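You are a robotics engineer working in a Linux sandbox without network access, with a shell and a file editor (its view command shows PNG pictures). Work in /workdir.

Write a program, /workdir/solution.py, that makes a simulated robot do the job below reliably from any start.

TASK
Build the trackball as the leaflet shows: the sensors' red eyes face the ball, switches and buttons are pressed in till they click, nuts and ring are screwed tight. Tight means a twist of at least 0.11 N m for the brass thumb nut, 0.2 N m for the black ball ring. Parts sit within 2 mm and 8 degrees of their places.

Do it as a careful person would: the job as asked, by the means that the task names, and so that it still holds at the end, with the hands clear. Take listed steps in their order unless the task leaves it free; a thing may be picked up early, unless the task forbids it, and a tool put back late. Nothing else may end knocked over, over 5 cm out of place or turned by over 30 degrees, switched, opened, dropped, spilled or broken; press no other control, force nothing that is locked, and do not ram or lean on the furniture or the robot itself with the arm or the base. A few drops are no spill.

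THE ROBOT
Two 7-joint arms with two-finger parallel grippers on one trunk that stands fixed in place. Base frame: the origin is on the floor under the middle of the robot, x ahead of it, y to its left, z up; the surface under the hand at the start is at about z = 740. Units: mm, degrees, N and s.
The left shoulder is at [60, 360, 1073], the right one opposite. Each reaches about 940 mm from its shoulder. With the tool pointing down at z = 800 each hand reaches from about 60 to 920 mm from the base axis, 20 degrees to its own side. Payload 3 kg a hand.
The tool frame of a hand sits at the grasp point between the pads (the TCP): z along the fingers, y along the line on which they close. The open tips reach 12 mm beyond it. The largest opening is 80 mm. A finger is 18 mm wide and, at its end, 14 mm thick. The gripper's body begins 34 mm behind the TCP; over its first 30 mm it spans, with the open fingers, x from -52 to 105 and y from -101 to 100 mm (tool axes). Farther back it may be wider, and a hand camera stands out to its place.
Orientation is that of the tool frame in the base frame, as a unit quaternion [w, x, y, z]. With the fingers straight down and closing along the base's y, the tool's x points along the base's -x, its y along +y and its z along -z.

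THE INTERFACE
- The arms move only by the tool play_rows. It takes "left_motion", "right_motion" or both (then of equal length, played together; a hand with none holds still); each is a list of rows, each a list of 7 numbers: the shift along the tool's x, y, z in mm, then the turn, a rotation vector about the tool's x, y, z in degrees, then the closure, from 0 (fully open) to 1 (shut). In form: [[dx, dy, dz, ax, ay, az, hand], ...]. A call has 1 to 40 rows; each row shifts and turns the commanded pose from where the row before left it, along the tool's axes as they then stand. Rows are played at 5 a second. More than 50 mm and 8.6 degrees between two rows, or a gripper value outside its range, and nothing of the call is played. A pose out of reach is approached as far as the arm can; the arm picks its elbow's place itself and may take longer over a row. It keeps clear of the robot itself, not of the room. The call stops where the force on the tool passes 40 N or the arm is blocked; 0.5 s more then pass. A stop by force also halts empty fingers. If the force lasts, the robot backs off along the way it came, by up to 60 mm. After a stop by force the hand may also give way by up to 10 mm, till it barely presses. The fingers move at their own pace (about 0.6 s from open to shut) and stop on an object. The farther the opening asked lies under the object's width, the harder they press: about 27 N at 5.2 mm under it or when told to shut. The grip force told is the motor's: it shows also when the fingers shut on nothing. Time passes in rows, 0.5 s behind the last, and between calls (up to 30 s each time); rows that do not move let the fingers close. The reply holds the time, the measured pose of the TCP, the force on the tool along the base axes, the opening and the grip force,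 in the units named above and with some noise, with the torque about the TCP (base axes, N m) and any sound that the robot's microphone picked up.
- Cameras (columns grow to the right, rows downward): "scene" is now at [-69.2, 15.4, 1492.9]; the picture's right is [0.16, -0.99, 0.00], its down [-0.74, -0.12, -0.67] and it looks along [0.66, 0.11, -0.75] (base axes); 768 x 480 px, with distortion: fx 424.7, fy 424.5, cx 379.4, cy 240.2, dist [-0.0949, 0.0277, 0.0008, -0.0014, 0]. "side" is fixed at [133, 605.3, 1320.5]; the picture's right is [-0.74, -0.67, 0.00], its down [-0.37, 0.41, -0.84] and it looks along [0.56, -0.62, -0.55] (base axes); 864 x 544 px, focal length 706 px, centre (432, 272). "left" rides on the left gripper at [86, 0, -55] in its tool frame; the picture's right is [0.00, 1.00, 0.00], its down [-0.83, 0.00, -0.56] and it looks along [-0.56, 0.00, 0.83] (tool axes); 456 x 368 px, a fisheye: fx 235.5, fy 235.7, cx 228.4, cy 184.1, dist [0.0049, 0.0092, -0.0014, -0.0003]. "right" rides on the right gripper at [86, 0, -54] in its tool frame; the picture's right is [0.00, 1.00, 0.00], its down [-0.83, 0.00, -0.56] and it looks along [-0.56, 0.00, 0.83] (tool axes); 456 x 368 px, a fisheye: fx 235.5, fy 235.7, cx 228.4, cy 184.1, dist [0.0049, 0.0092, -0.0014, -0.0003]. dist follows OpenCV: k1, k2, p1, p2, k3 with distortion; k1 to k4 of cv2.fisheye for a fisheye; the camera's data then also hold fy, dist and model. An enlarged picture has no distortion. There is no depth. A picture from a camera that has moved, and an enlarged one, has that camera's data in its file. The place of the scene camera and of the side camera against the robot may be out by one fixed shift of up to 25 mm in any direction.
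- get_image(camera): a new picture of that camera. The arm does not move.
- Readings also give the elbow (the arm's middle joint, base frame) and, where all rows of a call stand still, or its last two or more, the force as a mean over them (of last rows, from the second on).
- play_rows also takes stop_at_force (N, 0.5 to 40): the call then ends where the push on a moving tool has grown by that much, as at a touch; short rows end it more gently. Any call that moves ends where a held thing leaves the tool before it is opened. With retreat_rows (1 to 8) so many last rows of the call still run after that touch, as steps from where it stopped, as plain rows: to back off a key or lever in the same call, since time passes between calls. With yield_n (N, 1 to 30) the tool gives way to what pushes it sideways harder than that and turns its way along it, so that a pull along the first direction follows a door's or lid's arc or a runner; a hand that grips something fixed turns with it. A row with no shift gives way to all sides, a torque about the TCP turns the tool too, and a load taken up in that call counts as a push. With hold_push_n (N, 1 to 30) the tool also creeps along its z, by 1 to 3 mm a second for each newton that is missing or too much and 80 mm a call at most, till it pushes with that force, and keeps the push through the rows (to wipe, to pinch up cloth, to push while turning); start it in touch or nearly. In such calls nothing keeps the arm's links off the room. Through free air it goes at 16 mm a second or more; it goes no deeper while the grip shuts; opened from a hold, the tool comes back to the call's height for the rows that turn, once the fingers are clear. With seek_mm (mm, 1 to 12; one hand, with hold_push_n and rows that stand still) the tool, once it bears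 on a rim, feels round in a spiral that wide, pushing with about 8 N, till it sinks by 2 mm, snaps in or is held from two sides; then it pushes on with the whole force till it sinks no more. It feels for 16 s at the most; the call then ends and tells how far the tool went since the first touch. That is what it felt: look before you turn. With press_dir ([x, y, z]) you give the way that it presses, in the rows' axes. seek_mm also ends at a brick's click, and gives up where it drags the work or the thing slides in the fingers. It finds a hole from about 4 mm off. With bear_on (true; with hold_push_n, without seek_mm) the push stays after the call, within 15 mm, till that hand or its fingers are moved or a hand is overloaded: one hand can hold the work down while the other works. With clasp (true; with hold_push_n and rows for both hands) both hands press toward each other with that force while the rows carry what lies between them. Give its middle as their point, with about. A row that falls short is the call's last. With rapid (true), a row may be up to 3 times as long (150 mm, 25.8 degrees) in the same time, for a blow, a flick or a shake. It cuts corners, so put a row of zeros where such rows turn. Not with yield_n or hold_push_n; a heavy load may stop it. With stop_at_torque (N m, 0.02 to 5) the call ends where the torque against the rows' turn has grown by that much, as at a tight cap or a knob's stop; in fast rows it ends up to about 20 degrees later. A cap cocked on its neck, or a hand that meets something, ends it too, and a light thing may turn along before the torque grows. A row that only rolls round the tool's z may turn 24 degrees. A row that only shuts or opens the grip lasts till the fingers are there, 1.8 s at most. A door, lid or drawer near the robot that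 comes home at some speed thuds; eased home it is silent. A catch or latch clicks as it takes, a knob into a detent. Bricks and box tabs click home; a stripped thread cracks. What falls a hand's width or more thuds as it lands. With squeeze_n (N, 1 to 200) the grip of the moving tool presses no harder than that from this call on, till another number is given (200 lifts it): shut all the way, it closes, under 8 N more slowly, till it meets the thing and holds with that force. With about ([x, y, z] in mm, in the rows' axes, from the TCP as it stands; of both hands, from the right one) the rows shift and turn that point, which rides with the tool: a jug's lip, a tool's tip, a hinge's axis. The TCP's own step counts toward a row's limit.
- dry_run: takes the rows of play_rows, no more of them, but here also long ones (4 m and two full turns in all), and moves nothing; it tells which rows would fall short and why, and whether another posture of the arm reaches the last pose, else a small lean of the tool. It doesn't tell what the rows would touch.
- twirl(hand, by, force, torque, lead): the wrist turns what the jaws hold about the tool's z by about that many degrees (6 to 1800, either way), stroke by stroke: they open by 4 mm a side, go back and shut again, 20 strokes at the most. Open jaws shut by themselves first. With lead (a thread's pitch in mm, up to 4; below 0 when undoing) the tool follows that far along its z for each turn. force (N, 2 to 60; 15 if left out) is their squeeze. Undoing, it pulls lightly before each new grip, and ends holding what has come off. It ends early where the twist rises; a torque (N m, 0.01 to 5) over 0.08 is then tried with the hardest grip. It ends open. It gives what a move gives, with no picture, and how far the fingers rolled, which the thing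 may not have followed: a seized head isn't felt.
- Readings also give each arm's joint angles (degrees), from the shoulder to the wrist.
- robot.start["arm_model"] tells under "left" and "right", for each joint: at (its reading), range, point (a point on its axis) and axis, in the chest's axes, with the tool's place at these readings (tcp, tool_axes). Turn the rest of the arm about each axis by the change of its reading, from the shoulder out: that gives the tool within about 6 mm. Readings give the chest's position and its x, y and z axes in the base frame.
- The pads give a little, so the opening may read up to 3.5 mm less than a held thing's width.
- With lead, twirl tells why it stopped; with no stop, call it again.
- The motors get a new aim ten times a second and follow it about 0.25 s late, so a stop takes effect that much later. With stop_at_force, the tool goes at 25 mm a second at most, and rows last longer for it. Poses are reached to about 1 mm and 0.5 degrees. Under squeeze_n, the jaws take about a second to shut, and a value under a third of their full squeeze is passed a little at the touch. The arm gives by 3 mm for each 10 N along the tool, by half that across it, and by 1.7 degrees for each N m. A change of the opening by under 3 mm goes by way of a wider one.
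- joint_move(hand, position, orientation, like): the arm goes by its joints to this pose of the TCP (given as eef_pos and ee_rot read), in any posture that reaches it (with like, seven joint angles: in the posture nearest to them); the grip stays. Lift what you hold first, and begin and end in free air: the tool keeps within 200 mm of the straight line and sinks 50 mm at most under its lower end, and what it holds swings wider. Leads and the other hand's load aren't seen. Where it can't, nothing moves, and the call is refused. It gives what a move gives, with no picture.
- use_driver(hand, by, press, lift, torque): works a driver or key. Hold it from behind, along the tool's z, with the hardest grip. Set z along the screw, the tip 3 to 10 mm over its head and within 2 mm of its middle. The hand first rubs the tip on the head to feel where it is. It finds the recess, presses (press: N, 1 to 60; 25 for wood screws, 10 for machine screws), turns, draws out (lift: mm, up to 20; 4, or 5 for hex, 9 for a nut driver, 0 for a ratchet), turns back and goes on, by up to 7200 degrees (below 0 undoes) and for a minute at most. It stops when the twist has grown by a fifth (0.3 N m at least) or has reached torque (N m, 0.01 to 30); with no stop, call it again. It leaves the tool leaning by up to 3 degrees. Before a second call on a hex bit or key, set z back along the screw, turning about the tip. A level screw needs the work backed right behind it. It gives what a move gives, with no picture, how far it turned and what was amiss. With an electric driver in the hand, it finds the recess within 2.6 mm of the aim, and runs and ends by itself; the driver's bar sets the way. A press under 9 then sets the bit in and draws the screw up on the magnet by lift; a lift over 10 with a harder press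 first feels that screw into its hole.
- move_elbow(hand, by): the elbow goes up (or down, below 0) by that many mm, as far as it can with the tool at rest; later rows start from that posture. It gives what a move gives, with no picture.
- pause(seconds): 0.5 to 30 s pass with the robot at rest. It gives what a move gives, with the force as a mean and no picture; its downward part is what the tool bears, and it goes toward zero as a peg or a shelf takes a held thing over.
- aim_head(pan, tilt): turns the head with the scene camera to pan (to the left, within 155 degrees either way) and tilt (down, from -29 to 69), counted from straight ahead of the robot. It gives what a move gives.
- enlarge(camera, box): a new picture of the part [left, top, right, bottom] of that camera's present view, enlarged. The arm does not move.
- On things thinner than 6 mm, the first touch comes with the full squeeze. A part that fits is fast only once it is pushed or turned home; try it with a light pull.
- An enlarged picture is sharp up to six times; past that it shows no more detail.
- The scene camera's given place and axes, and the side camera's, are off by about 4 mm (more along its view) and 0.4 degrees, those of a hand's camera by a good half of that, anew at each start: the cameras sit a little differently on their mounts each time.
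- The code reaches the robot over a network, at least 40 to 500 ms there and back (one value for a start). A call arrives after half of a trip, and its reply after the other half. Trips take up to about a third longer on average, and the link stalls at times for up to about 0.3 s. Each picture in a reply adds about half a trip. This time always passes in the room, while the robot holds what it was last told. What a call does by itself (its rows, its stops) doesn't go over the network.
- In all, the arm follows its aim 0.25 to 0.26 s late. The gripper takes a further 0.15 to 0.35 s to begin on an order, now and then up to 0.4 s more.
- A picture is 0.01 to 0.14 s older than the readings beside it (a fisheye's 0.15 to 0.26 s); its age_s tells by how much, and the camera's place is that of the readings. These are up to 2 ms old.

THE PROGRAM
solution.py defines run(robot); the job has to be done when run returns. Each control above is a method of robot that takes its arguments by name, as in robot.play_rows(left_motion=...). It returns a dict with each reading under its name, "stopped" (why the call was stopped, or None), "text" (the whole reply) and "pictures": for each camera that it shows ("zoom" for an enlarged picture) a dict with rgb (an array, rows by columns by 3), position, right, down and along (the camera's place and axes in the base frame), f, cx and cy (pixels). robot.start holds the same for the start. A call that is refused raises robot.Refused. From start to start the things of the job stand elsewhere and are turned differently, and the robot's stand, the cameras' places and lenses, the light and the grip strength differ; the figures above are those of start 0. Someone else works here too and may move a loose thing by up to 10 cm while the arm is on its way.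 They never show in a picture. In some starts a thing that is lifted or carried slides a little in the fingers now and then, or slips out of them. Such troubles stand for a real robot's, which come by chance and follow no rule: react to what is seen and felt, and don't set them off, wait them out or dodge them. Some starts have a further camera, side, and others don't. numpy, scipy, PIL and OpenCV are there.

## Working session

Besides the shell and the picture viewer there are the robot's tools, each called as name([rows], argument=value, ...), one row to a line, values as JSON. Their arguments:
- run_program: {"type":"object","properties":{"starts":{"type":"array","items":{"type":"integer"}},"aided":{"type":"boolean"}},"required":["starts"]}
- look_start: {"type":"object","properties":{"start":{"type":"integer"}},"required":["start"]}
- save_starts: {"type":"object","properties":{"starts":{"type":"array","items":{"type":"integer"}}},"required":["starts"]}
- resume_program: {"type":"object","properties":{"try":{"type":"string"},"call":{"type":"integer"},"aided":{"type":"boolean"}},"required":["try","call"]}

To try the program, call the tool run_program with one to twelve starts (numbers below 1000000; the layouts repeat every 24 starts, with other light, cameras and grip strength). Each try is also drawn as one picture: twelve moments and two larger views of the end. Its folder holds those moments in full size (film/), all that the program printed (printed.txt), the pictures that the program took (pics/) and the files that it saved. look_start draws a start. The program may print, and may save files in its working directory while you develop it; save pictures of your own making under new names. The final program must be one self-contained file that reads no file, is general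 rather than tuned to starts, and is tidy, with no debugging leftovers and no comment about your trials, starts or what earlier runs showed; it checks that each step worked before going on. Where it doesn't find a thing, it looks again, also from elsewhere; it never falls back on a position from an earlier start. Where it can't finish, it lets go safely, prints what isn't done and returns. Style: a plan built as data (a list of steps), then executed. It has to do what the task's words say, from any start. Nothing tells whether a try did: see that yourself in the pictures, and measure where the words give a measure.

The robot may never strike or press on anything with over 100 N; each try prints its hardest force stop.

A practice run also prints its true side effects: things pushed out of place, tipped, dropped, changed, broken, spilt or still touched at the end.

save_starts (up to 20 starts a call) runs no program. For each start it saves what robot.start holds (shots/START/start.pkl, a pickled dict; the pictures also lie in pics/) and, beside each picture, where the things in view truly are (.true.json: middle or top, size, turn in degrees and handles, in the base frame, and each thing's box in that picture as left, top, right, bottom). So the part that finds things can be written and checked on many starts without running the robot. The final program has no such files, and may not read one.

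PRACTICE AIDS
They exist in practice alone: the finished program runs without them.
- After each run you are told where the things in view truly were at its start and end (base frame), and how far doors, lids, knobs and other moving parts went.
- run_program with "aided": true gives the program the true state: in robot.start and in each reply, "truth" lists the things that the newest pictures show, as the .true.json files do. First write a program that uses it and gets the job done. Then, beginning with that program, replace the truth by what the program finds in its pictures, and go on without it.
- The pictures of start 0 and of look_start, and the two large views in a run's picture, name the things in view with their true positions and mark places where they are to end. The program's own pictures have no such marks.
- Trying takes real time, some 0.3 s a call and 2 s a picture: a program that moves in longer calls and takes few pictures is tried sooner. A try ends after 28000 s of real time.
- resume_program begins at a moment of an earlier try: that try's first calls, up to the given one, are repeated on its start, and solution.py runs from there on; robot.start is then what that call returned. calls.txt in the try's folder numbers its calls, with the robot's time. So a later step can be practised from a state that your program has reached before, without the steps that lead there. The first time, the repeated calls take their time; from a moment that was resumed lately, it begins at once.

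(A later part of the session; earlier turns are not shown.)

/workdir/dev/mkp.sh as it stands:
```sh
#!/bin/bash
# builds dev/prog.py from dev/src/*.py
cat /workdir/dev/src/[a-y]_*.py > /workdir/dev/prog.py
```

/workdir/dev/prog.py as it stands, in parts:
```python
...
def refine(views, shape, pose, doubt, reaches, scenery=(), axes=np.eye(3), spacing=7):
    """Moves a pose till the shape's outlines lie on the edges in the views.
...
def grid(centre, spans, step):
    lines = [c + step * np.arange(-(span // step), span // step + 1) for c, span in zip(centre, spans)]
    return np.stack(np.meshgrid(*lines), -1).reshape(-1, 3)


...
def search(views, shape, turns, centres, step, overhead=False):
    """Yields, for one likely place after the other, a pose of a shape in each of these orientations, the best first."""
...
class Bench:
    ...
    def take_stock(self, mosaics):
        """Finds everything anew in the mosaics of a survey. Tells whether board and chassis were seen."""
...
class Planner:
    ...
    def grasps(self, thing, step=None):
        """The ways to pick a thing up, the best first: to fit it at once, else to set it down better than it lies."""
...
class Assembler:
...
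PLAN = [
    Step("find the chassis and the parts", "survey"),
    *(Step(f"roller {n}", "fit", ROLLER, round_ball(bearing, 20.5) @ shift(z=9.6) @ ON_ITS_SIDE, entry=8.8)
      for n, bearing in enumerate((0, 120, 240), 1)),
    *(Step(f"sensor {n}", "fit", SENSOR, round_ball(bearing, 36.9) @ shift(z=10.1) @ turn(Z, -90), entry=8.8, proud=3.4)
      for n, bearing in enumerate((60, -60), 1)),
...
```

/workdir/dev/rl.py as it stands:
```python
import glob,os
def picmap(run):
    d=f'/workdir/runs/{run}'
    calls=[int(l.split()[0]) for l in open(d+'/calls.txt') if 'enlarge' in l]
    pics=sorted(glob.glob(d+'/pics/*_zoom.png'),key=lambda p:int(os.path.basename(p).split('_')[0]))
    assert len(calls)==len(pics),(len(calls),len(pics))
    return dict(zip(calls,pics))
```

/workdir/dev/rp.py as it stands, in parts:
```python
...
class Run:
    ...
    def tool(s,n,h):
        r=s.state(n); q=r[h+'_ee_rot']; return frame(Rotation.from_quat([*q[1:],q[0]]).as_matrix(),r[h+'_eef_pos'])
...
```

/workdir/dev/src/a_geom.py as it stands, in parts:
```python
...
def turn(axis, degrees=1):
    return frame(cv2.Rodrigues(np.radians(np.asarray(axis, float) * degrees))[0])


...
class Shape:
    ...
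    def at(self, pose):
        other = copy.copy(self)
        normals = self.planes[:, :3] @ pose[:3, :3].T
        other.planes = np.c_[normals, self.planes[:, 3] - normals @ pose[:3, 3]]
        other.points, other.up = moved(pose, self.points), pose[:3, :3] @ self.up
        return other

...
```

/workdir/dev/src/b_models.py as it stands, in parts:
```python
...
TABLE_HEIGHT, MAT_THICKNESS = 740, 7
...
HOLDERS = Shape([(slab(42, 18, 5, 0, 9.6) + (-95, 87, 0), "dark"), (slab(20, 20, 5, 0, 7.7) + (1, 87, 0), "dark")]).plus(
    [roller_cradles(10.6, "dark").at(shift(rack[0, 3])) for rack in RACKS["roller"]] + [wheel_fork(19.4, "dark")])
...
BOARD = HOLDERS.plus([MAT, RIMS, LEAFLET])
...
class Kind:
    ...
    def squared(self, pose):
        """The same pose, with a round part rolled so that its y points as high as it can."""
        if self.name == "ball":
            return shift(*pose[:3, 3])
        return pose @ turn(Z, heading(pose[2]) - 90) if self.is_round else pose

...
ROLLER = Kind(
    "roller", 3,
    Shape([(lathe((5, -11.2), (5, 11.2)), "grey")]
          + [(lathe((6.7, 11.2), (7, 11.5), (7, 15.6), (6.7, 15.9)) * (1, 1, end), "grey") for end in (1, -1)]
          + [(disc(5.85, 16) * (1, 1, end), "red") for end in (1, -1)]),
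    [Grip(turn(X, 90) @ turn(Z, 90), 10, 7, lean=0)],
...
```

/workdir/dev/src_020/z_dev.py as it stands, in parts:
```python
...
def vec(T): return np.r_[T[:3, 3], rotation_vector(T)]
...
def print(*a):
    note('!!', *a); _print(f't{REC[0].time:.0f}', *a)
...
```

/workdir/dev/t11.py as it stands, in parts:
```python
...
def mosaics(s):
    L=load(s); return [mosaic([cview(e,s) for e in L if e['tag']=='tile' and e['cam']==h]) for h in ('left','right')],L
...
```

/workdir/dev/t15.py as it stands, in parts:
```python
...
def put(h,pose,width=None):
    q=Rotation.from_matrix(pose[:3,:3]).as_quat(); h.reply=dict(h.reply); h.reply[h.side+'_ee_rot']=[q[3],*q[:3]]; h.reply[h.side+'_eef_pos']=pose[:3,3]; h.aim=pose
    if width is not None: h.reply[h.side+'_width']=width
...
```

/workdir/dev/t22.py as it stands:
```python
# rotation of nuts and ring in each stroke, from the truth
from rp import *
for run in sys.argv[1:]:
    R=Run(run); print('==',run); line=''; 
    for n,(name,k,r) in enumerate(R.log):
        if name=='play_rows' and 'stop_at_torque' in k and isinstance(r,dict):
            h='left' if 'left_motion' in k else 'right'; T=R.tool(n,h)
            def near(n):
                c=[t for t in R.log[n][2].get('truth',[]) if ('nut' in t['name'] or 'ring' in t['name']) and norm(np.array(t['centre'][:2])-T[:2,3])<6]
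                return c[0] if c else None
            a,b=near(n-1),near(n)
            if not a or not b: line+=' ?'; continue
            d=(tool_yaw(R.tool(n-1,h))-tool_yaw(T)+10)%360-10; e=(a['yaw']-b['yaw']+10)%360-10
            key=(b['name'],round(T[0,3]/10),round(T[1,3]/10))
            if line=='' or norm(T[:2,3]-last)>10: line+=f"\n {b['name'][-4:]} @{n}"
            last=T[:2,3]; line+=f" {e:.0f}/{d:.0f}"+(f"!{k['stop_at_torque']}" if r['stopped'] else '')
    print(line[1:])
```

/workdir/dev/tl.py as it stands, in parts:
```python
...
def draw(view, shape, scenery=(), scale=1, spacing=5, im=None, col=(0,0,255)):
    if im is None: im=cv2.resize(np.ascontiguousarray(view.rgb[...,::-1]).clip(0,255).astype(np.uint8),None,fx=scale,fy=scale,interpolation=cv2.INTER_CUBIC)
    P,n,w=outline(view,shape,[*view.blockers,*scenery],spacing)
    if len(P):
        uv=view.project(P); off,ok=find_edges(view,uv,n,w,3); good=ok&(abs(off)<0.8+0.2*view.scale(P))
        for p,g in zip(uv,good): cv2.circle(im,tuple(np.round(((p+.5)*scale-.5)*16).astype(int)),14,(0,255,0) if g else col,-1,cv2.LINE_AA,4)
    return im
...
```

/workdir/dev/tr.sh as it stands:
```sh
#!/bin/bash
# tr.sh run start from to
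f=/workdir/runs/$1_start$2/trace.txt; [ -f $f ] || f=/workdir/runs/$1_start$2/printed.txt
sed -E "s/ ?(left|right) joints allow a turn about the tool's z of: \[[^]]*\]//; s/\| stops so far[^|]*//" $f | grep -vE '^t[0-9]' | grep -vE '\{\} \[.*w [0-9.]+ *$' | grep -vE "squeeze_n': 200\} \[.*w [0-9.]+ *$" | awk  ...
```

```bash
cd /workdir/dev/src; cat h_plan.py z_dev.py z_drop.txt; cd ..; cat rp.py; cat t15.py; cat pm2.py
```

```text
# ---------------------------------------------------------------- the plan

NUT_THREAD = Thread(strokes=14, depth=11, rate=22.5, squeeze=15, snug=0.06, tight=0.13, beyond=30, limit=0.25,
                    push=5, lift=0)
RING_THREAD = Thread(strokes=8, depth=10.5, rate=12, squeeze=200, snug=0.1, tight=0.36, beyond=12, limit=0.42,
                     push=12, lift=20)

PLAN = [
    Step("find the chassis and the parts", "survey"),
    *(Step(f"roller {n}", "fit", ROLLER, round_ball(bearing, 20.5) @ shift(z=9.6) @ ON_ITS_SIDE, entry=8.8)
      for n, bearing in enumerate((0, 120, 240), 1)),
    *(Step(f"sensor {n}", "fit", SENSOR, round_ball(bearing, 36.9) @ shift(z=10.1) @ turn(Z, -90), entry=8.8, proud=3.4)
      for n, bearing in enumerate((60, -60), 1)),
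    Step("scroll wheel", "fit", WHEEL, shift(-34, 0, 16.6) @ ON_ITS_SIDE, entry=17.6, slack=8),
    *(Step(f"switch {n}", "fit", SWITCH, shift(*place, 8.4) @ turn(Z, 90), entry=5.8, short=1, clicks=True)
      for n, place in enumerate(SOCKETS, 1)),
    Step("look over the inside", "inspect"),
    Step("cover", "fit", COVER, shift(z=25.6), entry=9.5, slack=12),
    *(Step(f"thumb nut {n}", "fit", NUT, shift(*place, 34.5), entry=7.3, short=4.3, slack=8, thread=NUT_THREAD)
      for n, place in enumerate(STUDS, 1)),
    Step("ball", "fit", BALL, shift(26, 0, 27), entry=12, short=9.5, slack=9),
    Step("ball ring", "fit", RING, shift(26, 0, 30.5), entry=5, short=1.8, proud=1.1, slack=5, thread=RING_THREAD),
    *(Step(f"button {n}", "fit", BUTTON, shift(*place, 27.3), entry=7, short=1.2, slack=8, clicks=True)
      for n, place in enumerate(SOCKETS, 1)),
    Step("look over the trackball", "inspect"),
]


def run(robot):
    left = Assembler(robot).carry_out(PLAN)
    print("Not done: " + ", ".join(step.name for step in left) if left else "The trackball is built.")


# ================= development hook (not part of the final program)
import pickle, time, traceback, functools, sys
np.set_printoptions(precision=2, suppress=True, linewidth=220)
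TRACE, REC, ECHO = [], [None], [False]
def vec(T): return np.r_[T[:3, 3], rotation_vector(T)]
def note(*a):
    r = REC[0]; line = f"[{len(r.log) - 1} t{r.time:.0f}] " + " ".join(str(x) for x in a); TRACE.append(line)
    if ECHO[0]: sys.stdout.write(line + "\n")
def strip(r):
    r = dict(r); r['pictures'] = {k: {a: (b if a != 'rgb' else b.shape) for a, b in v.items()} for k, v in r.get('pictures', {}).items()}; return r
class Recorder:
    def __init__(s, robot):
        s.robot, s.start, s.Refused, s.time = robot, robot.start, robot.Refused, 0; s.log = [('start', {}, strip(robot.start))]
    def __getattr__(s, name):
        def call(**k):
            try: r = getattr(s.robot, name)(**k)
            except s.Refused as e:
                s.log.append((name, k, str(e))); note('REFUSED', name, e); raise
            s.log.append((name, k, strip(r))); s.time = r.get('time', s.time)
            side = 'left' if 'left_motion' in k else 'right'
            extra = ' | '.join(x for x in r['text'].split('\n') if not x.startswith(('left_', 'right_', 'chest', 'head', 'time', 'truth', 'left joints', 'right joints', 'stops so far')))
            opts = {a: b for a, b in k.items() if 'motion' not in a}
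            if name == 'play_rows' and (extra or set(opts) - {'squeeze_n'}):
                note('    ', side[0], opts, r[side + '_eef_pos'], 'F', r[side + '_force'], 'Tz', r[side + '_torque'][2], 'w', r[side + '_width'],
                     extra.replace("the commanded pose now lies on the row's line, as far along as the tool got", '').replace(' on the tool changed by as much as was asked;', '')[:230])
            if name == 'move_elbow': note('    elbow', k, r[k['hand'] + '_elbow'], extra[:100])
            if name == 'dry_run' and 'short' in r['text']: note('    dry', r['text'][:150])
            return r
        return call
def spy(owner, name, after):
    old = owner[name] if isinstance(owner, dict) else getattr(owner, name)
    @functools.wraps(old)
    def new(*a, **k):
        r = old(*a, **k); after(r, *a, **k); return r
    if isinstance(owner, dict): owner[name] = new
    else: setattr(owner, name, new)
LASTFIT = [None]
def _keep(r, views, shape, *a, **k): LASTFIT[0] = r; RECENT.append(r); del RECENT[:-26]; FITS.append((len(REC[0].log) - 1, sys._getframe(2).f_code.co_name, r.pose, r.quality)) if sys._getframe(2).f_code.co_name not in ('<lambda>', 'guess') else None
FITS, RECENT = [], []
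G = globals()
spy(G, 'refine', _keep)
spy(G, 'recognise', lambda r, v, kind, *a: note('  recognise', kind.name, len(v), 'q%.2f' % r.quality, r.pose[:3, 3], 'tilt %.0f' % kind.tilt(r.pose)))
spy(Bench, 'take_stock', lambda r, b, m: note('stock', r, *([vec(b.chassis), [(t.kind.name, *t.place[:2].round().astype(int).tolist(), round(float(t.score), 2)) for t in b.loose]] if r else [])))
spy(Assembler, 'choose_grasp', lambda g, *a: note('  grasp', None if g is None else f'{g.hand.side} c{g.cost:.0f} {g.pose[:3, 3]} tilt{tool_tilt(g.pose):.0f} wind{g.hand.winding(g.pose):.0f} w{g.width:.0f} op{g.opening} direct {g.direct}'))
spy(Assembler, 'sight_load', lambda r, a, h, *x: note('  load', r, 'q%.2f' % min(RECENT[::-1], key=lambda f: abs(f.pose - h.pose @ h.hold).max()).quality, h.hold[:3, 3], 'w', h.width, 'tilt %.1f' % h.load.kind.tilt(h.pose @ h.hold)))
spy(Assembler, 'sight_chassis', lambda r, a, *x, **k: note('  chassis q%.2f' % LASTFIT[0].quality, LASTFIT[0].total, vec(a.bench.chassis)))
spy(Assembler, 'line_up', lambda r, a, h, *x, **k: note('  goal', r[:3, 3], 'tilt %.1f' % tool_tilt(r), 'off', (h.pose - r)[:3, 3]))
spy(Assembler, 'sits_well', lambda r, a, step, v: note('  sits', step.name, r, 'q%.2f' % LASTFIT[0].quality, LASTFIT[0].total, vec(inv(a.bench.chassis) @ LASTFIT[0].pose @ inv(step.kind.nearest(a.bench.chassis @ step.seat, LASTFIT[0].pose)) @ a.bench.chassis @ shift(*step.seat[:3, 3])) - np.r_[step.seat[:3, 3], 0, 0, 0]))
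spy(Assembler, 'drive', lambda r, a, h, g: note('  swivel %s %.0f tilt %.0f bend %.0f' % (h.side, h.swivel(), tool_tilt(g), h.posture(g)[1])) if h.swivel() > 90 else None)
spy(Hand, 'roll', lambda r, h, d, *x, **k: note('  rolled %.0f wind %.0f' % (d, h.winding(h.pose))) if k else None)
spy(Assembler, 'put_down', lambda r, a, h: note('  put down', a.bench.loose[-1].place))
def _before(name):
    old = getattr(Assembler, name)
    def new(self, step):
        note('==', name, step.name); return old(self, step)
    setattr(Assembler, name, new)
for _n in ('fit', 'inspect', 'recover'): _before(_n)
_print = print
def print(*a):
    note('!!', *a); _print(f't{REC[0].time:.0f}', *a)
_run = run
def run(robot):
    REC[0] = Recorder(robot)
    try: _run(REC[0])
    except Exception:
        note(traceback.format_exc()); _print(traceback.format_exc()[-900:])
    finally:
        if not ECHO[0]:
            open('trace.txt', 'w').write('\n'.join(TRACE) + '\n'); pickle.dump((REC[0].log, FITS), open('log.pkl', 'wb'))

# ---- practice only: let parts fall in transit, and fill in from the truth what a survey misses
CHANCE = dict(roller=.55, wheel=.7, sensor=.35, switch=.35, cover=.35, nut=.3, ball=.3, ring=.4, button=.35)
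FILL = True
SEED = 0
DROPPED = set()
_insert = Assembler.insert
def _drop(self, hand, step):
    rng = np.random.default_rng([int(abs(hand.robot.start['left_eef_pos'][0]) * 10), PLAN.index(step), SEED])
    if step not in DROPPED and rng.random() < CHANCE[step.kind.name]:
        DROPPED.add(step)
        seating = self.planner.seating(hand, step, hand.hold, hand.width)
        self.make_room(hand)
        goals = self.planner.route(hand, shift(z=step.entry + 34) @ seating @ shift(y=2.5 * hand.hold[1, 3]))
        speed = rng.choice([40, 16])
        poses = [p for a, b in zip([hand.aim, *goals], goals) for p in hand.path(a, b, speed)]
        k = int(rng.integers(len(poses))); poses = (poses + poses[-1:] * 3)[:k + 3]; rows = hand.rows(poses)
        for r in rows[k:]: r[6] = float(1 - (hand.width + 8) / 80)
        hand.play(rows, poses[-1]); hand.set_fingers(0); hand.robot.pause(seconds=2)
        note('DROP', step.kind.name, 'speed', speed, 'row', k, 'at', (poses[k] @ hand.hold)[:3, 3])
        if not step.kind.colour: hand.look(np.array([*poses[k][:2, 3], 750]), 150)
        raise Setback('injected drop')
    DROPPED.add(step)
    return _insert(self, hand, step)
Assembler.insert = _drop
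def _fill(r, b, m):
    if not r: return
    T = {}
    for name, k, rep in [e for e in REC[0].log if e[0] == 'enlarge'][-8:]:
        for t in rep.get('truth', []): T[t['name'], tuple(round(c / 4) for c in t['centre'])] = t
    for kind in KINDS:
        seats = [b.seat(s)[:3, 3] for s in b.seated if s.kind is kind]
        true = [t for t in T.values() if t['name'].split()[-1] == kind.name and t['centre'][0] < 920 and (kind is not BALL or 'yellow' in t['name'])
                and all(norm((t['centre'] - s)[:2]) > 5 for s in seats)]
        near = lambda th, t: norm((th.place - t['centre'])[:2]) < 13
        for t in true:
            if not any(near(th, t) for th in b.loose if th.kind is kind):
                note('MISS', kind.name, t['centre'], 'tilt', t['tilt'])
                wrong = [th for th in b.loose if th.kind is kind and not any(near(th, u) for u in true)]
                if FILL:
                    if wrong: b.loose.remove(wrong[-1])
                    b.loose.append(Thing(kind, shift(*t['centre']) @ shift(z=11 * (kind is COVER)) @ kind.attitudes[0], 0.6))
            elif any(s.kind is kind for s in DROPPED if s not in b.seated): note('seen', kind.name, t['centre'], 'tilt', t['tilt'])
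spy(Bench, 'take_stock', _fill)
from tl import *
from rl import picmap
class Run:
    def __init__(s,run):
        s.log,s.fits=pickle.load(open(f'/workdir/runs/{run}/log.pkl','rb')); s.pm=picmap(run)
    def state(s,n):
        while not (isinstance(s.log[n][2],dict) and 'left_eef_pos' in s.log[n][2]): n-=1
        return s.log[n][2]
    def tool(s,n,h):
        r=s.state(n); q=r[h+'_ee_rot']; return frame(Rotation.from_quat([*q[1:],q[0]]).as_matrix(),r[h+'_eef_pos'])
    def truth(s,n,name):
        return [t for t in s.log[n][2].get('truth',[]) if name in t['name']]
import json
def _J(p): j=json.load(open(p)); return {k:np.array(v) if isinstance(v,list) else v for k,v in j.items()}
def _pic(s,n): return cv2.imread(s.pm[n])[...,::-1].copy(), s.log[n][2]['pictures']['zoom']
def _mount(s,h):
    if not hasattr(s,'mnt'): s.mnt={}
    if h not in s.mnt:
        mount=inv(s.tool(0,h))@campose(s.log[0][2]['pictures'][h]); n=next(i for i,e in enumerate(s.log) if e[0]=='enlarge' and e[1]['camera']==h); rgb,j=_pic(s,n)
        fit=refine([View(rgb,mount,j['f'],(j['cx']-.5,j['cy']-.5))],gripper(s.width(n,h)).at(inv(mount)),mount,(2.5,2.5,5,.15,.15,.2),(6,4,3,2,1,.6,.6),axes=mount[:3,:3],spacing=4)
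        s.mnt[h]=mount@inv(fit.pose)@mount
    return s.mnt[h]
def _state_for(s,n,h):
    while n and not (isinstance(s.log[n][2],dict) and (h+'_motion' in s.log[n][1] and s.log[n][0]=='play_rows' or s.log[n][1].get('hand')==h)): n-=1
    return n
def _width(s,n,h): return float(np.clip(s.log[_state_for(s,n,h)][2][h+'_width'],0,80))
def _view(s,n):
    h=s.log[n][1]['camera']; rgb,j=_pic(s,n); tool=s.tool(_state_for(s,n,h),h)
    v=View(rgb,tool@_mount(s,h),j['f'],(j['cx']-.5,j['cy']-.5),[gripper(s.width(n,h)).plus([PALM]).at(tool)]); v.tool=tool; return v
def _mosaics(s,last):
    ns=[n for n in range(last,0,-1) if s.log[n][0]=='enlarge'][:10]
    return [mosaic([s.view(n) for n in sorted([n for n in ns if s.log[n][1]['camera']==h][:4])]) for h in ('left','right')]
Run.view,Run.width,Run.mosaics=_view,_width,_mosaics
from tl import *
K={k.name:k for k in KINDS}
B=pickle.load(open('benches.pkl','rb'))
import glob
START=pickle.load(open(sorted(glob.glob('/workdir/shots/*/start.pkl'))[0],'rb'))
class R:
    start=START
def setup(s):
    a=Assembler(R); b=a.bench; d=B[s]; b.board,b.chassis,b.clutter=d['board'],d['chassis'],d['clutter']
    b.loose=[Thing(K[n],K[n].squared(p),sc,True) for n,p,m,sc,_ in d['things']]
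    for h in a.hands: h.aim=shift(420,420*h.sign,960)@DOWN; h.opening=60
    return a
def put(h,pose,width=None):
    q=Rotation.from_matrix(pose[:3,:3]).as_quat(); h.reply=dict(h.reply); h.reply[h.side+'_ee_rot']=[q[3],*q[:3]]; h.reply[h.side+'_eef_pos']=pose[:3,3]; h.aim=pose
    if width is not None: h.reply[h.side+'_width']=width
def main(s):
    a=setup(s); b=a.bench; P=a.planner; print('== start',s,b.chassis[:3,3])
    for step in PLAN:
        if step.action!='fit': continue
        seat=(b.chassis@step.seat)[:3,3]
        th=min([t for t in b.loose if t.kind is step.kind],key=lambda t:norm(t.place-seat)); line=f'{step.name:12s} {th.place.round()} tilt {th.kind.tilt(th.pose):.0f}'
        for n in range(5):
            t0=time.time(); G=P.grasps(th,step); dt=time.time()-t0
            if not G or G[0].cost>=1000: line+=f' NO GRASP {len(G)}'; break
            g=G[0]; h=g.hand
            line+=f' | {h.side[0]} c{g.cost:.0f} tilt{tool_tilt(g.pose):.0f} w{h.winding(g.pose):.0f} op{g.opening} {"D" if g.direct else "-"} {dt:.1f}s'
            put(h,g.pose,g.width-1); b.loose.remove(th); h.load=th; h.hold=inv(g.pose)@th.pose; h.opening=0
            if g.direct:
                p=P.seating(h,step,h.hold,h.width)
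                if p is None: line+=' NO SEATING'
                else: line+=f' seat w{h.winding(p):.0f} yaw{tool_yaw(p):.0f} room{b.relief().room([p],finger_points(round(g.width+step.slack),round(g.width)),0)[0]:.1f}/{b.relief().room([p],finger_points(round(g.width+step.slack),round(g.width)),2)[0]:.1f}'; put(h,shift(z=50)@p,g.width+6); h.load=None; break
            t0=time.time(); pl=P.places(h); dt=time.time()-t0
            if not pl: line+=' NO PLACE'; b.loose.append(th); break
            put(h,pl[0]); th.pose=th.kind.squared(pl[0]@h.hold); b.loose.append(th); h.load=None
            line+=f' -> {th.place.round()} tool{tool_tilt(pl[0]):.0f} part{th.kind.tilt(th.pose):.0f} {dt:.1f}s'
            # settle
            up=min([*th.kind.rests],key=lambda u:angle(th.pose[:3,:3]@u,Z)); th.pose=about(th.place,swing(th.pose[:3,:3]@up,Z))@th.pose; th.pose[2,3]+=b.relief(th).under(th.place)-moved(th.pose,th.kind.shape.points)[:,2].min()
        if th in b.loose: b.loose.remove(th)
        b.seated[step]=step.seat; print(line)
        for o in a.hands:
            if o is not h: put(o,shift(420,420*o.sign,960)@DOWN)
if __name__=='__main__':
    for s in map(int,sys.argv[1:]): main(s)
import sys,cv2,numpy as np
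from rl import picmap
run=sys.argv[1]; ims=[]; PM=picmap(run)
for n in sys.argv[2:]:
    im=cv2.imread(PM[int(n)]); im=cv2.resize(im,(456,456)); cv2.putText(im,n,(3,16),0,.55,(0,255,255),1,cv2.LINE_AA); ims.append(im)
c=3 if len(ims) in (3,5,6,9) else min(4,len(ims))
while len(ims)%c: ims.append(ims[0]*0)
cv2.imwrite('/tmp/m.png',np.vstack([np.hstack(ims[i:i+c]) for i in range(0,len(ims),c)]))
```

```bash
cd /workdir/dev; ./tr.sh 021 9 0 200 260 | head -40; python3 t22.py 021_start1 021_start2; cat tl.py
```

```text
[12 t7] stock True [683.02 120.23 759.41  -0.     0.     0.07] [('cover', 671, -31, 0.95), ('ball', 652, 367, 0.91), ('ring', 804, -78, 0.96), ('button', 559, 117, 0.97), ('button', 812, 381, 0.7), ('sensor', 587, 273, 0.77), ('sensor', 788, 18, 0.56), ('switc
[12 t7] == fit roller 1
[17 t40]   recognise roller 2 q0.89 [713.98 237.68 759.35] tilt 0
[21 t49]   recognise roller 2 q0.91 [666.85 238.12 759.42] tilt 0
[21 t49]   grasp None
[25 t58]   recognise roller 2 q0.92 [618.26 237.64 759.28] tilt 0
[25 t58]   grasp None
[25 t58] !! roller 1: there is no room to grip the roller
[25 t58] == recover roller 1
[37 t69] stock True [683.36 121.15 759.41   0.     0.    -0.01] [('cover', 671, -31, 0.95), ('ball', 652, 367, 0.9), ('ring', 804, -78, 0.96), ('button', 559, 117, 0.97), ('button', 812, 381, 0.7), ('sensor', 588, 274, 0.79), ('sensor', 787, 22, 0.57), ('switc
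[37 t69] == fit roller 1
[43 t94]   recognise roller 2 q0.90 [714.27 237.34 758.94] tilt 0
[47 t103]   recognise roller 2 q0.89 [666.73 237.89 759.23] tilt 0
[47 t103]   grasp None
[51 t112]   recognise roller 2 q0.90 [618.09 237.51 759.33] tilt 0
[51 t112]   grasp None
[51 t112] !! roller 1: there is no room to grip the roller
[51 t112] == recover roller 1
[64 t123] stock True [683.71 120.36 759.4   -0.     0.     0.05] [('cover', 671, -30, 0.89), ('ball', 654, 370, 0.73), ('ring', 797, -77, 0.58), ('button', 558, 118, 0.95), ('button', 812, 381, 0.55), ('sensor', 588, 275, 0.69), ('sensor', 787, 22, 0.55), ('sw
[64 t123] == fit roller 1
[68 t153]   swivel left 106 tilt 0 bend 43
[69 t153]   recognise roller 2 q0.93 [714.28 237.7  759.2 ] tilt 0
[70 t156]   swivel left 112 tilt 0 bend 38
[73 t161]   recognise roller 2 q0.92 [666.56 238.13 759.31] tilt 0
[73 t161]   grasp None
[76 t170]   swivel left 113 tilt 0 bend 33
[77 t170]   recognise roller 2 q0.88 [617.93 237.82 759.61] tilt 0
[77 t170]   grasp None
[77 t170] !! roller 1: there is no room to grip the roller
[77 t170] == recover roller 1
[89 t181] stock True [683.24 119.16 759.41  -0.    -0.    -0.11] [('cover', 668, -27, 0.87), ('ball', 652, 366, 0.95), ('ring', 797, -77, 0.55), ('button', 558, 115, 0.84), ('button', 813, 381, 0.71), ('sensor', 587, 272, 0.72), ('sensor', 787, 22, 0.55), ('sw
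[89 t181] == fit roller 1
[93 t208]   swivel left 120 tilt 0 bend 43
[94 t208]   recognise roller 2 q0.92 [713.96 237.55 759.4 ] tilt 0
[96 t214]     elbow {'hand': 'left', 'by': 150} [300.0, 357.1, 1294.7] left hand out of reach, approached as far as the arm can: row 1
[99 t219]   recognise roller 2 q0.91 [666.67 238.12 759.23] tilt 0
[99 t219]   grasp None
[103 t228]   recognise roller 2 q0.90 [617.89 237.6  759.08] tilt 0
[103 t228]   grasp None
[103 t228] !! roller 1: there is no room to grip the roller
== 021_start1
  nut @411 290/290 299/300 296/299 298/300 300/300 297/300 293/300 83/90!0.06 17/18!0.13 11/30
  nut @480 294/295 299/300 296/300 298/300 299/300 299/300 295/300 72/82!0.06 18/18!0.13 9/30
  nut @554 287/287 296/300 294/300 298/300 300/300 298/300 300/300 72/84!0.06 24/25!0.13 7/30
 ring @649 266/267 255/255!0.1 17/21!0.36 1/3!0.42
== 021_start2
  nut @500 292/292 300/301 300/300 300/300 296/300 299/300 300/300 68/72!0.06 17/21!0.13 15/21!0.25
  nut @595 296/296 297/300 299/300 300/300 299/300 300/300 301/300 67/71!0.06 16/20!0.13 11/30
  nut @663 285/286 300/300 300/300 299/300 300/300 300/300 298/300 72/76!0.06 17/17!0.13 12/29
 ring @766 268/267 254/254!0.1 16/19!0.36 0/3!0.42
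import sys, pickle, time; sys.path.insert(0,'/workdir/dev')
from prog import *
np.set_printoptions(precision=2, suppress=True, linewidth=200)
def load(s, run='016'): return pickle.load(open(f'/workdir/runs/{run}_start{s}/log.pkl','rb'))
def toolpose(e):
    h=e['cam']; q=e['state'][h+'_ee_rot']
    return frame(Rotation.from_quat([*q[1:],q[0]]).as_matrix(), e['state'][h+'_eef_pos'])
def campose(pic):
    R=np.c_[pic['right'],pic['down'],pic['along']]
    return frame(Rotation.from_matrix(R).as_matrix(), pic['position'])
def rawview(e, fix=np.eye(4), blockers=()):
    p=e['pic']; return View(p['rgb'], campose(p)@fix, p['f'], (p['cx']-.5,p['cy']-.5), blockers)
def draw(view, shape, scenery=(), scale=1, spacing=5, im=None, col=(0,0,255)):
    if im is None: im=cv2.resize(np.ascontiguousarray(view.rgb[...,::-1]).clip(0,255).astype(np.uint8),None,fx=scale,fy=scale,interpolation=cv2.INTER_CUBIC)
    P,n,w=outline(view,shape,[*view.blockers,*scenery],spacing)
    if len(P):
        uv=view.project(P); off,ok=find_edges(view,uv,n,w,3); good=ok&(abs(off)<0.8+0.2*view.scale(P))
        for p,g in zip(uv,good): cv2.circle(im,tuple(np.round(((p+.5)*scale-.5)*16).astype(int)),14,(0,255,0) if g else col,-1,cv2.LINE_AA,4)
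    return im
def sheet(ims, cols, path='/tmp/m.png', size=None):
    ims=[cv2.resize(i,(size,size),interpolation=cv2.INTER_AREA) if size else i for i in ims]
    while len(ims)%cols: ims.append(ims[0]*0)
    cv2.imwrite(path,np.vstack([np.hstack(ims[i:i+cols]) for i in range(0,len(ims),cols)]))
def label(im,t): cv2.putText(im,t,(3,16),0,.55,(0,255,255),1,cv2.LINE_AA); return im
def vec(T): return np.r_[T[:3,3],rotation_vector(T)]
def chassis_truth(L):
    w=[t for e in L[:12] for t in e['state'].get('truth',[]) if 'wheel' in t['name']][0]
    return shift(w['centre'][0]-98.7,w['centre'][1]-118,759.4)
def hulldist(uv, pts):
    h=uv[cv2.convexHull(uv.astype(np.float32),returnPoints=False)[:,0]]
    t=np.roll(h,-1,0)-h; L=norm(t,axis=1); ok=L>1e-4; n=t[ok,::-1]*(1,-1)/L[ok,None]
    return (pts@n.T-(h[ok]*n).sum(1)).max(1)
def tune(items, shapefn, x, free, reaches, prior=None, verbose=True):
    """items: list of (view, pose, arg); shapefn(x,arg) -> list of (points,tone). Returns tuned x."""
    x=dict(x)
    for reach in reaches:
        obs=[]
        for v,T,arg in items:
            S=Shape(shapefn(x,arg)).at(T); P,n,w=outline(v,S,v.blockers,5)
            if not len(P): continue
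            uv=v.project(P); sc=np.median(v.scale(P)); off,ok=find_edges(v,uv,n,w,max(2.5,reach*sc))
            own=np.argmin([abs(hulldist(v.project(p),uv)) for p in S.solids()],0)
            obs.append((v,T,arg,(uv+n*off[:,None])[ok],own[ok],sc))
        def res(y):
            r=[]
            for v,T,arg,E,own,sc in obs:
                for k,(p,_) in enumerate(shapefn(y,arg)):
                    if (own==k).any(): r.append(hulldist(v.project(moved(T,p)),E[own==k])/sc)
            return np.concatenate(r)
        r=res(x); J=np.stack([(res({**x,k:x[k]+.02})-r)/.02 for k in free],1); d=np.zeros(len(free))
        for it in range(6):
            q=r+J@d; w=1/(1+(q/max(.15,reach/4))**2)**2; d=d-np.linalg.solve((J.T*w)@J+1*np.eye(len(free)),(J.T*w)@q+1*d)
        for k,dd in zip(free,d): x[k]+=dd
        if verbose: print(reach,len(r),'med',np.median(abs(r+J@d)).round(3),{k:round(float(x[k]),2) for k in free})
    return x
def cview(e,s):
    global MOUNTS
    if 'MOUNTS' not in globals(): MOUNTS=pickle.load(open('/workdir/dev/mounts.pkl','rb'))
    p=e['pic']; T=toolpose(e); b=[gripper(e['state'][e['cam']+'_width']).at(T)] if 'gripper' in globals() else []
    return View(p['rgb'],T@MOUNTS[s,e['cam']],p['f'],(p['cx']-.5,p['cy']-.5),b)
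def closeups(name, starts=range(12)):
    for s in starts:
        L=load(s)
        for i,e in enumerate(L):
            if e['tag']==name+'0' and i+2<len(L): yield s,[cview(q,s) for q in L[i:i+3]],e['part'],L[i:i+3]
```

```bash
cd /workdir/dev; ./tr.sh 021 7 0 9999 230 | grep -nE "elbow|swivel|blocked|!!|DROP|grasp" | head -80
```

```text
4:[18 t31]   grasp left c13 [664.19 237.93 765.8 ] tilt0 wind-34 w10 op26 direct True
7:[28 t50] DROP roller speed 16 row 5 at [673.61 164.6  809.74]
8:[29 t50] !! roller 1: injected drop
18:[55 t104]   grasp left c1 [694.98 201.36 760.8 ] tilt0 wind-34 w10 op26 direct True
33:[78 t141]   grasp left c8 [616.42 238.09 765.89] tilt0 wind147 w10 op26 direct True
48:[101 t178]   grasp left c13 [568.15 237.99 765.83] tilt0 wind-31 w10 op26 direct True
63:[124 t217]   grasp left c2 [649.97 198.46 773.79] tilt1 wind52 w18 op34 direct True
66:[132 t236]   swivel left 91 tilt 1 bend 40
79:[148 t263]   grasp right c6 [ 744.17 -134.8   772.93] tilt0 wind25 w18 op34 direct True
82:[158 t290] DROP sensor speed 16 row 16 at [677.59  88.56 815.35]
83:[158 t290] !! sensor 2: injected drop
88:[174 t325]   swivel left 119 tilt 0 bend 44
90:[176 t329]   swivel left 126 tilt 0 bend 47
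92:[180 t335]   grasp left c436 [662.94  58.8  768.57] tilt30 wind-12 w18 op34 direct False
95:[190 t355]     elbow {'hand': 'left', 'by': 150} [235.2, 212.0, 1311.5] left hand out of reach, approached as far as the arm can: row 1
99:[199 t377]   grasp right c346 [405.69  45.2  753.74] tilt48 wind71 w8 op24 direct False
100:[200 t385]   swivel right 98 tilt 48 bend -17
103:[209 t400]     elbow {'hand': 'right', 'by': 150} [284.2, -190.9, 1244.1] right hand out of reach, approached as far as the arm can: row 1
107:[217 t414]   grasp right c167 [399.57 148.51 757.36] tilt36 wind-131 w8 op24 direct False
108:[219 t423]     elbow {'hand': 'right', 'by': 150} [100.3, -92.6, 1251.9] right hand out of reach, approached as far as the arm can: row 1
111:[227 t433]     elbow {'hand': 'right', 'by': 150} [83.2, -85.8, 1247.9] right hand out of reach, approached as far as the arm can: row 1
115:[236 t452]   grasp right c1 [406.6   96.07 766.29] tilt1 wind-8 w18 op34 direct True
130:[256 t496]      r {} [440.1, -396.8, 954.6] F [-0.3, -0.3, -0.1] Tz -0.01 w 22.8 the right forearm leant on something, up to 15 N | stopped in row 17 (right hand): the arm was blocked; the commanded pose is now the measured one
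131:[256 t496] !! scroll wheel: the right hand was stopped: stopped in row 17 (right hand): the arm was blocked; the commanded pose is now the measured one
133:[257 t498]      r {} [442.8, -395.5, 957.1] F [-0.1, -0.8, 0.4] Tz -0.02 w 69.5 the right forearm leant on something, up to 15 N | stopped in row 3 (right hand): the arm was blocked; the commanded pose is now the measured one
134:[257 t498] !! scroll wheel: the right hand was stopped: stopped in row 3 (right hand): the arm was blocked; the commanded pose is now the measured one
138:[268 t516]      r {} [440.3, -398.1, 961.2] F [0.2, 0.0, -0.8] Tz 0.02 w 69.5 the right forearm leant on something, up to 20 N | stopped in row 10 (right hand): the arm was blocked; the commanded pose is now the measured one
139:[268 t516] !! scroll wheel: the right hand was stopped: stopped in row 10 (right hand): the arm was blocked; the commanded pose is now the measured one
145:[279 t534]      r {} [443.2, -395.8, 960.7] F [-0.5, 0.1, 0.0] Tz -0.02 w 69.5 the right forearm leant on something, up to 36 N | stopped in row 10 (right hand): the arm was blocked; the commanded pose is now the measured one
146:[279 t534] !! scroll wheel: the right hand was stopped: stopped in row 10 (right hand): the arm was blocked; the commanded pose is now the measured one
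151:[290 t551]      r {} [446.3, -394.4, 962.9] F [0.0, 0.3, -0.1] Tz -0.01 w 69.5 the right forearm leant on something, up to 21 N | stopped in row 11 (right hand): the arm was blocked; the commanded pose is now the measured one
152:[290 t551] !! scroll wheel: the right hand was stopped: stopped in row 11 (right hand): the arm was blocked; the commanded pose is now the measured one
157:[306 t578]   grasp left c2 [731.95 238.48 780.86] tilt0 wind55 w9 op25 direct True
160:[316 t598] DROP wheel speed 40 row 0 at [732.49 238.66 803.6 ]
161:[317 t598] !! scroll wheel: injected drop
162:[320 t604] !! Not done: scroll wheel, switch 1, switch 2, look over the inside, cover, thumb nut 1, thumb nut 2, thumb nut 3, ball, ball ring, button 1, button 2, look over the trackball
```

```bash
cd /workdir/dev; bash mkp.sh; python3 t15.py 9 2>&1 | cut -c1-200; python3 - <<'E'
from rp import *
from t15 import *
r=Run('021_start9')
a=Assembler(R); b=a.bench
b.take_stock(r.mosaics(12)); print(vec(b.board),vec(b.chassis))
for t in b.loose: print(t.kind.name,t.place,t.score)
for h in a.hands: put(h,r.tool(25,h.side))
rs=[t for t in b.loose if t.kind is ROLLER]
for t in rs:
    t.measured=True; t.pose=ROLLER.squared(t.pose); print([ (g.cost,g.direct) for g in a.planner.grasps(t,PLAN[1])][:4], [ (g.cost,g.direct) for g in a.planner.grasps(t)][:4])
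E
```

```text
== start 9 [682.94 120.83 759.41]
roller 1     [715. 238. 759.] tilt 0 | l c17 tilt0 w-34 op26 D 0.3s seat w-25 yaw-90 room5.0/5.0
roller 2     [666. 238. 760.] tilt 1 | l c14 tilt1 w-33 op26 D 0.3s seat w-86 yaw-150 room5.0/5.0
roller 3     [618. 238. 759.] tilt 0 | l c15 tilt0 w-32 op26 D 0.3s seat w37 yaw-30 room5.0/5.0
sensor 1     [784.  18. 757.] tilt 0 | l c110 tilt12 w103 op34 - 1.0s -> [508.  21. 750.] tool12 part0 0.3s | l c0 tilt0 w142 op34 D 1.2s seat w122 yaw60 room5.3/-3.1
sensor 2     [585. 274. 758.] tilt 1 | l c4 tilt1 w19 op34 D 1.0s seat w7 yaw-60 room5.3/2.6
scroll wheel [782. 238. 763.] tilt 0 | l c3 tilt0 w55 op25 D 0.6s seat w67 yaw0 room2.8/2.8
switch 1     [434. 311. 749.] tilt 0 | l c17 tilt0 w140 op26 D 1.4s seat w-25 yaw-90 room3.0/3.0
switch 2     [749. 473. 749.] tilt 0 | l c24 tilt0 w56 op26 D 1.4s seat w-20 yaw-90 room3.0/3.0
cover        [668. -30. 773.] tilt 0 | l c3 tilt0 w-106 op46 D 0.5s seat w-118 yaw-180 room3.0/2.5
thumb nut 1  [834.  99. 756.] tilt 1 | l c114 tilt18 w-123 op34 - 0.9s -> [708.  -4. 756.] tool18 part0 0.2s | l c0 tilt0 w-47 op34 D 1.0s seat w143 yaw75 room9.0/8.4
thumb nut 2  [ 688. -116.  756.] tilt 0 | r c107 tilt0 w21 op34 - 1.0s -> [683. -79. 756.] tool0 part0 0.2s | l c4 tilt0 w149 op34 D 1.0s seat w136 yaw75 room13.1/13.1
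thumb nut 3  [ 609. -114.  756.] tilt 0 | l c8 tilt0 w-0 op34 D 1.0s seat w142 yaw75 room13.1/13.1
ball         [650. 366. 770.] tilt 0 | l c3 tilt0 w149 op60 D 1.1s seat w140 yaw75 room1.9/1.9
ball ring    [800. -76. 752.] tilt 1 | r c130 tilt18 w-116 op74 - 0.8s -> [708. -54. 752.] tool18 part0 0.3s | l c2 tilt0 w145 op74 D 0.8s seat w140 yaw75 room4.6/4.5
button 1     [555. 118. 754.] tilt 72 | l c125 tilt24 w70 op44 - 0.5s -> [482.  96. 749.] tool48 part0 0.2s | l c0 tilt0 w56 op44 D 1.0s seat w-10 yaw-75 room2.8/2.7
button 2     [809. 381. 758.] tilt 6 | l c5 tilt6 w-8 op44 D 1.1s seat w-5 yaw-75 room2.8/2.7
[782.06 245.38 747.    -0.    -0.     0.14] [683.02 120.23 759.41  -0.     0.     0.07]
cover [670.86 -31.15 772.45] 0.9518072289156626
ball [651.59 367.04 764.48] 0.910686425727897
ring [803.8  -77.58 752.03] 0.9565217391304348
button [558.54 117.24 751.26] 0.9740349261859934
button [811.77 381.04 758.25] 0.697563477175046
sensor [587.47 273.37 757.02] 0.7690597685728362
sensor [787.67  17.92 757.03] 0.5601422652626615
switch [435.37 309.98 749.34] 0.7554006876974024
switch [752.59 474.71 749.34] 0.6922193876769278
nut [ 609.29 -111.51  755.57] 0.9699036770903419
nut [ 689.61 -113.92  755.57] 0.8959645176797065
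nut [840.67  96.72 755.57] 0.7536241885811276
wheel [777.31 237.58 779.97] 0.6785714285714286
roller [621.11 237.32 753.07] 0.8717948717948718
roller [718.82 237.67 753.03] 0.8536585365853658
roller [670.27 237.49 753.02] 0.8461538461538461
[] []
[] []
[] []
```

```bash
cd /workdir/dev; cat > t25.py <<'E'
from rp import *
r=Run(sys.argv[1]); M=r.mosaics(12); views=[v for v,_ in M]
centres = grid((720, 100, TABLE_HEIGHT + MAT_THICKNESS), (250, 400, 0), 4)
S=search(views, HOLDERS, [turn(Z, a) for a in range(-45, 46, 3)], centres, 4, overhead=True)
P=next(S)
for p in P[:4]:
    f=refine(views, BOARD, p, (10, 10, 0.1, 0.02, 0.02, 3), (8, 6, 4, 2, 1.5)); f2=refine(views, HOLDERS, p, (10, 10, 0.1, 0.02, 0.02, 3), (8, 6, 4, 2, 1.5)); print(vec(p),vec(f.pose),f.quality,f.total,'|',vec(f2.pose),f2.quality)
f=refine(views, BOARD, P[0], (10, 10, 0.1, 0.02, 0.02, 3), (8, 6, 4, 2, 1.5))
ims=[draw(v,BOARD.at(f.pose))[100:800,150:950] for v in views]
cv2.imwrite('/tmp/m.png',np.hstack(ims))
E
python3 t25.py 021_start9
```

```text
[784. 240. 747.   0.   0.   0.] [782.06 245.38 747.    -0.    -0.     0.14] 0.4742268041237113 384 | [783.2  237.74 747.     0.    -0.     0.16] 0.7692307692307693
[788. 240. 747.   0.   0.   3.] [782.09 245.45 747.    -0.    -0.     0.13] 0.46649484536082475 384 | [783.3  239.06 747.01  -0.     0.     0.14] 0.7976190476190477
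[784. 236. 747.   0.   0.  -3.] [782.07 245.29 747.    -0.    -0.     0.13] 0.46649484536082475 384 | [783.18 237.63 747.     0.    -0.     0.14] 0.7692307692307693
[788. 244. 747.   0.   0.   6.] [785.23 241.48 747.    -0.    -0.     1.82] 0.17783505154639176 384 | [783.33 237.88 747.     0.    -0.     0.2 ] 0.7707006369426752
```

View /tmp/m.png

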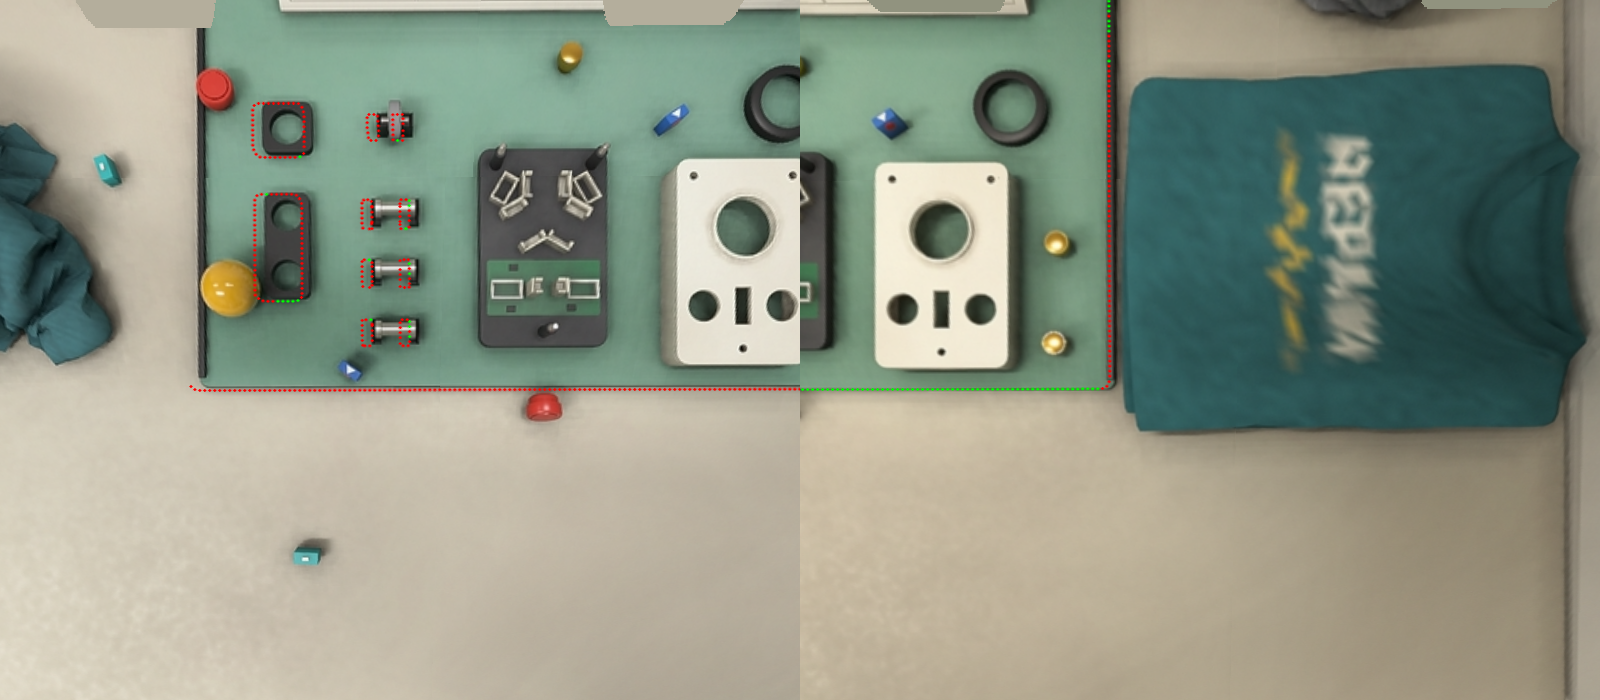

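```bash
cd /workdir/runs; ls | sed 's/_start.*//' | uniq -c | tail -8; grep -h -iE "left the|leaves|slip|thud" */trace.txt | cut -c1-260 | head -30; echo; grep -E "!!" 01[789]*/trace.txt 020*/trace.txt | cut -c1-200 | head -60
```

```text
      1 014
      1 015
     12 016
      1 017
      3 018
      2 019
      8 020
     12 021
[259 t506]      l {} [639.7, 90.1, 838.4] F [-0.7, -1.3, 0.5] Tz -0.02 w 0.0 stopped in row 12 (left hand): the held thing left the tool; the commanded pose is now the measured one
[259 t506] !! thumb nut 1: the left hand was stopped: stopped in row 12 (left hand): the held thing left the tool; the commanded pose is now the measured one

020_start0/trace.txt:[546 t1088] !! The trackball is built.
020_start1/trace.txt:[259 t506] !! thumb nut 1: the left hand was stopped: stopped in row 12 (left hand): the held thing left the tool; the commanded pose is now the measured one
020_start1/trace.txt:[614 t1280] !! button 2: the button is no longer where it was
020_start1/trace.txt:[658 t1361] !! The trackball is built.
020_start2/trace.txt:[162 t260] !! switch 1: the switch is no longer where it was
020_start2/trace.txt:[501 t886] !! ball: the ball has shifted in the fingers
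020_start2/trace.txt:[665 t1183] !! The trackball is built.
020_start3/trace.txt:[577 t1087] !! ball ring: the chassis is not where it was
020_start3/trace.txt:[666 t1258] !! The trackball is built.
020_start4/trace.txt:[571 t1002] !! The trackball is built.
020_start5/trace.txt:[414 t828] !! thumb nut 3: no loose nut is to be seen
020_start5/trace.txt:[539 t1036] !! thumb nut 3: the nut can't be brought into a grip that fits
020_start5/trace.txt:[668 t1235] !! thumb nut 3: the nut can't be brought into a grip that fits
020_start5/trace.txt:[795 t1428] !! thumb nut 3: the nut can't be brought into a grip that fits
020_start5/trace.txt:[926 t1629] !! thumb nut 3: the nut can't be brought into a grip that fits
020_start5/trace.txt:[1053 t1825] !! thumb nut 3: the nut can't be brought into a grip that fits
020_start5/trace.txt:[1057 t1832] !! Not done: thumb nut 3, ball, ball ring, button 1, button 2, look over the trackball
020_start6/trace.txt:[519 t995] !! thumb nut 3: the nut can't be brought into a grip that fits
020_start6/trace.txt:[646 t1195] !! thumb nut 3: the nut can't be brought into a grip that fits
020_start6/trace.txt:[773 t1394] !! thumb nut 3: the nut can't be brought into a grip that fits
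020_start6/trace.txt:[900 t1592] !! thumb nut 3: the nut can't be brought into a grip that fits
020_start6/trace.txt:[1027 t1791] !! thumb nut 3: the nut can't be brought into a grip that fits
020_start6/trace.txt:[1154 t1991] !! thumb nut 3: the nut can't be brought into a grip that fits
020_start6/trace.txt:[1157 t1997] !! Not done: thumb nut 3, ball, ball ring, button 1, button 2, look over the trackball
020_start7/trace.txt:[527 t992] !! button 1: there is no room to grip the button
020_start7/trace.txt:[672 t1224] !! button 1: the button can't be brought into a grip that fits
020_start7/trace.txt:[823 t1440] !! button 1: the button can't be brought into a grip that fits
020_start7/trace.txt:[974 t1660] !! button 1: the button can't be brought into a grip that fits
020_start7/trace.txt:[1126 t1882] !! button 1: the button can't be brought into a grip that fits
020_start7/trace.txt:[1277 t2100] !! button 1: the button can't be brought into a grip that fits
020_start7/trace.txt:[1281 t2107] !! Not done: button 1, button 2, look over the trackball
```

```bash
cd /workdir/runs; grep -E "!!" 021*/trace.txt | grep -vE "injected|no room|Not done" | cut -c1-200 | head -60; grep -E "  load " 020*/trace.txt 021*/trace.txt | awk '{print}' | python3 -c "
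import sys,re
prev=None
for l in sys.stdin:
    m=re.search(r'^(\S+?)/.*\[(\d+) t(\d+)\]\s+load (\w+) q([\d.]+) \[(.*?)\] w ([\d.]+) tilt ([\d.]+)',l)
    if not m: continue
    v=[float(x) for x in m[6].split()]
    if prev and prev[0]==m[1] and int(m[2])-prev[1]<7 and (max(abs(a-b) for a,b in zip(v,prev[2]))>1.2 or abs(float(m[8])-prev[3])>5): print(m[1],m[2],prev[2],v,prev[3],m[8],m[7])
    prev=(m[1],int(m[2]),v,float(m[8]))
"
```

```text
021_start1/trace.txt:[547 t1116] !! thumb nut 3: it stopped 2.2 mm short of its seat
021_start1/trace.txt:[789 t1615] !! The trackball is built.
021_start2/trace.txt:[364 t611] !! switch 2: the switch is no longer where it was
021_start2/trace.txt:[884 t1557] !! The trackball is built.
021_start7/trace.txt:[256 t496] !! scroll wheel: the right hand was stopped: stopped in row 17 (right hand): the arm was blocked; the commanded pose is now the measured one
021_start7/trace.txt:[257 t498] !! scroll wheel: the right hand was stopped: stopped in row 3 (right hand): the arm was blocked; the commanded pose is now the measured one
021_start7/trace.txt:[268 t516] !! scroll wheel: the right hand was stopped: stopped in row 10 (right hand): the arm was blocked; the commanded pose is now the measured one
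021_start7/trace.txt:[279 t534] !! scroll wheel: the right hand was stopped: stopped in row 10 (right hand): the arm was blocked; the commanded pose is now the measured one
021_start7/trace.txt:[290 t551] !! scroll wheel: the right hand was stopped: stopped in row 11 (right hand): the arm was blocked; the commanded pose is now the measured one
020_start2 100 [-0.21, -0.05, 15.95] [-0.35, -0.1, 17.69] 0.8 0.6 16.9
020_start4 524 [0.44, -0.1, 11.75] [0.67, -0.13, 11.65] 20.9 0.3 26.8
020_start6 191 [0.0, 0.0, 9.76] [0.58, -0.01, 11.97] 0.9 1.6 9.4
021_start1 125 [0.6, -0.02, 6.92] [0.74, 0.01, 9.29] 0.6 1.7 8.9
021_start1 550 [0.85, -0.08, 11.39] [1.15, 0.13, 12.66] 0.2 1.6 16.8
021_start1 775 [0.01, -0.05, 12.13] [0.14, -0.07, 13.46] 0.3 0.5 26.7
021_start2 60 [-0.12, -0.11, 7.66] [-0.28, -0.13, 7.81] 24.2 0.0 8.9
021_start2 492 [-0.15, -0.05, 10.61] [0.42, -0.14, 16.14] 0.5 0.2 16.3
```

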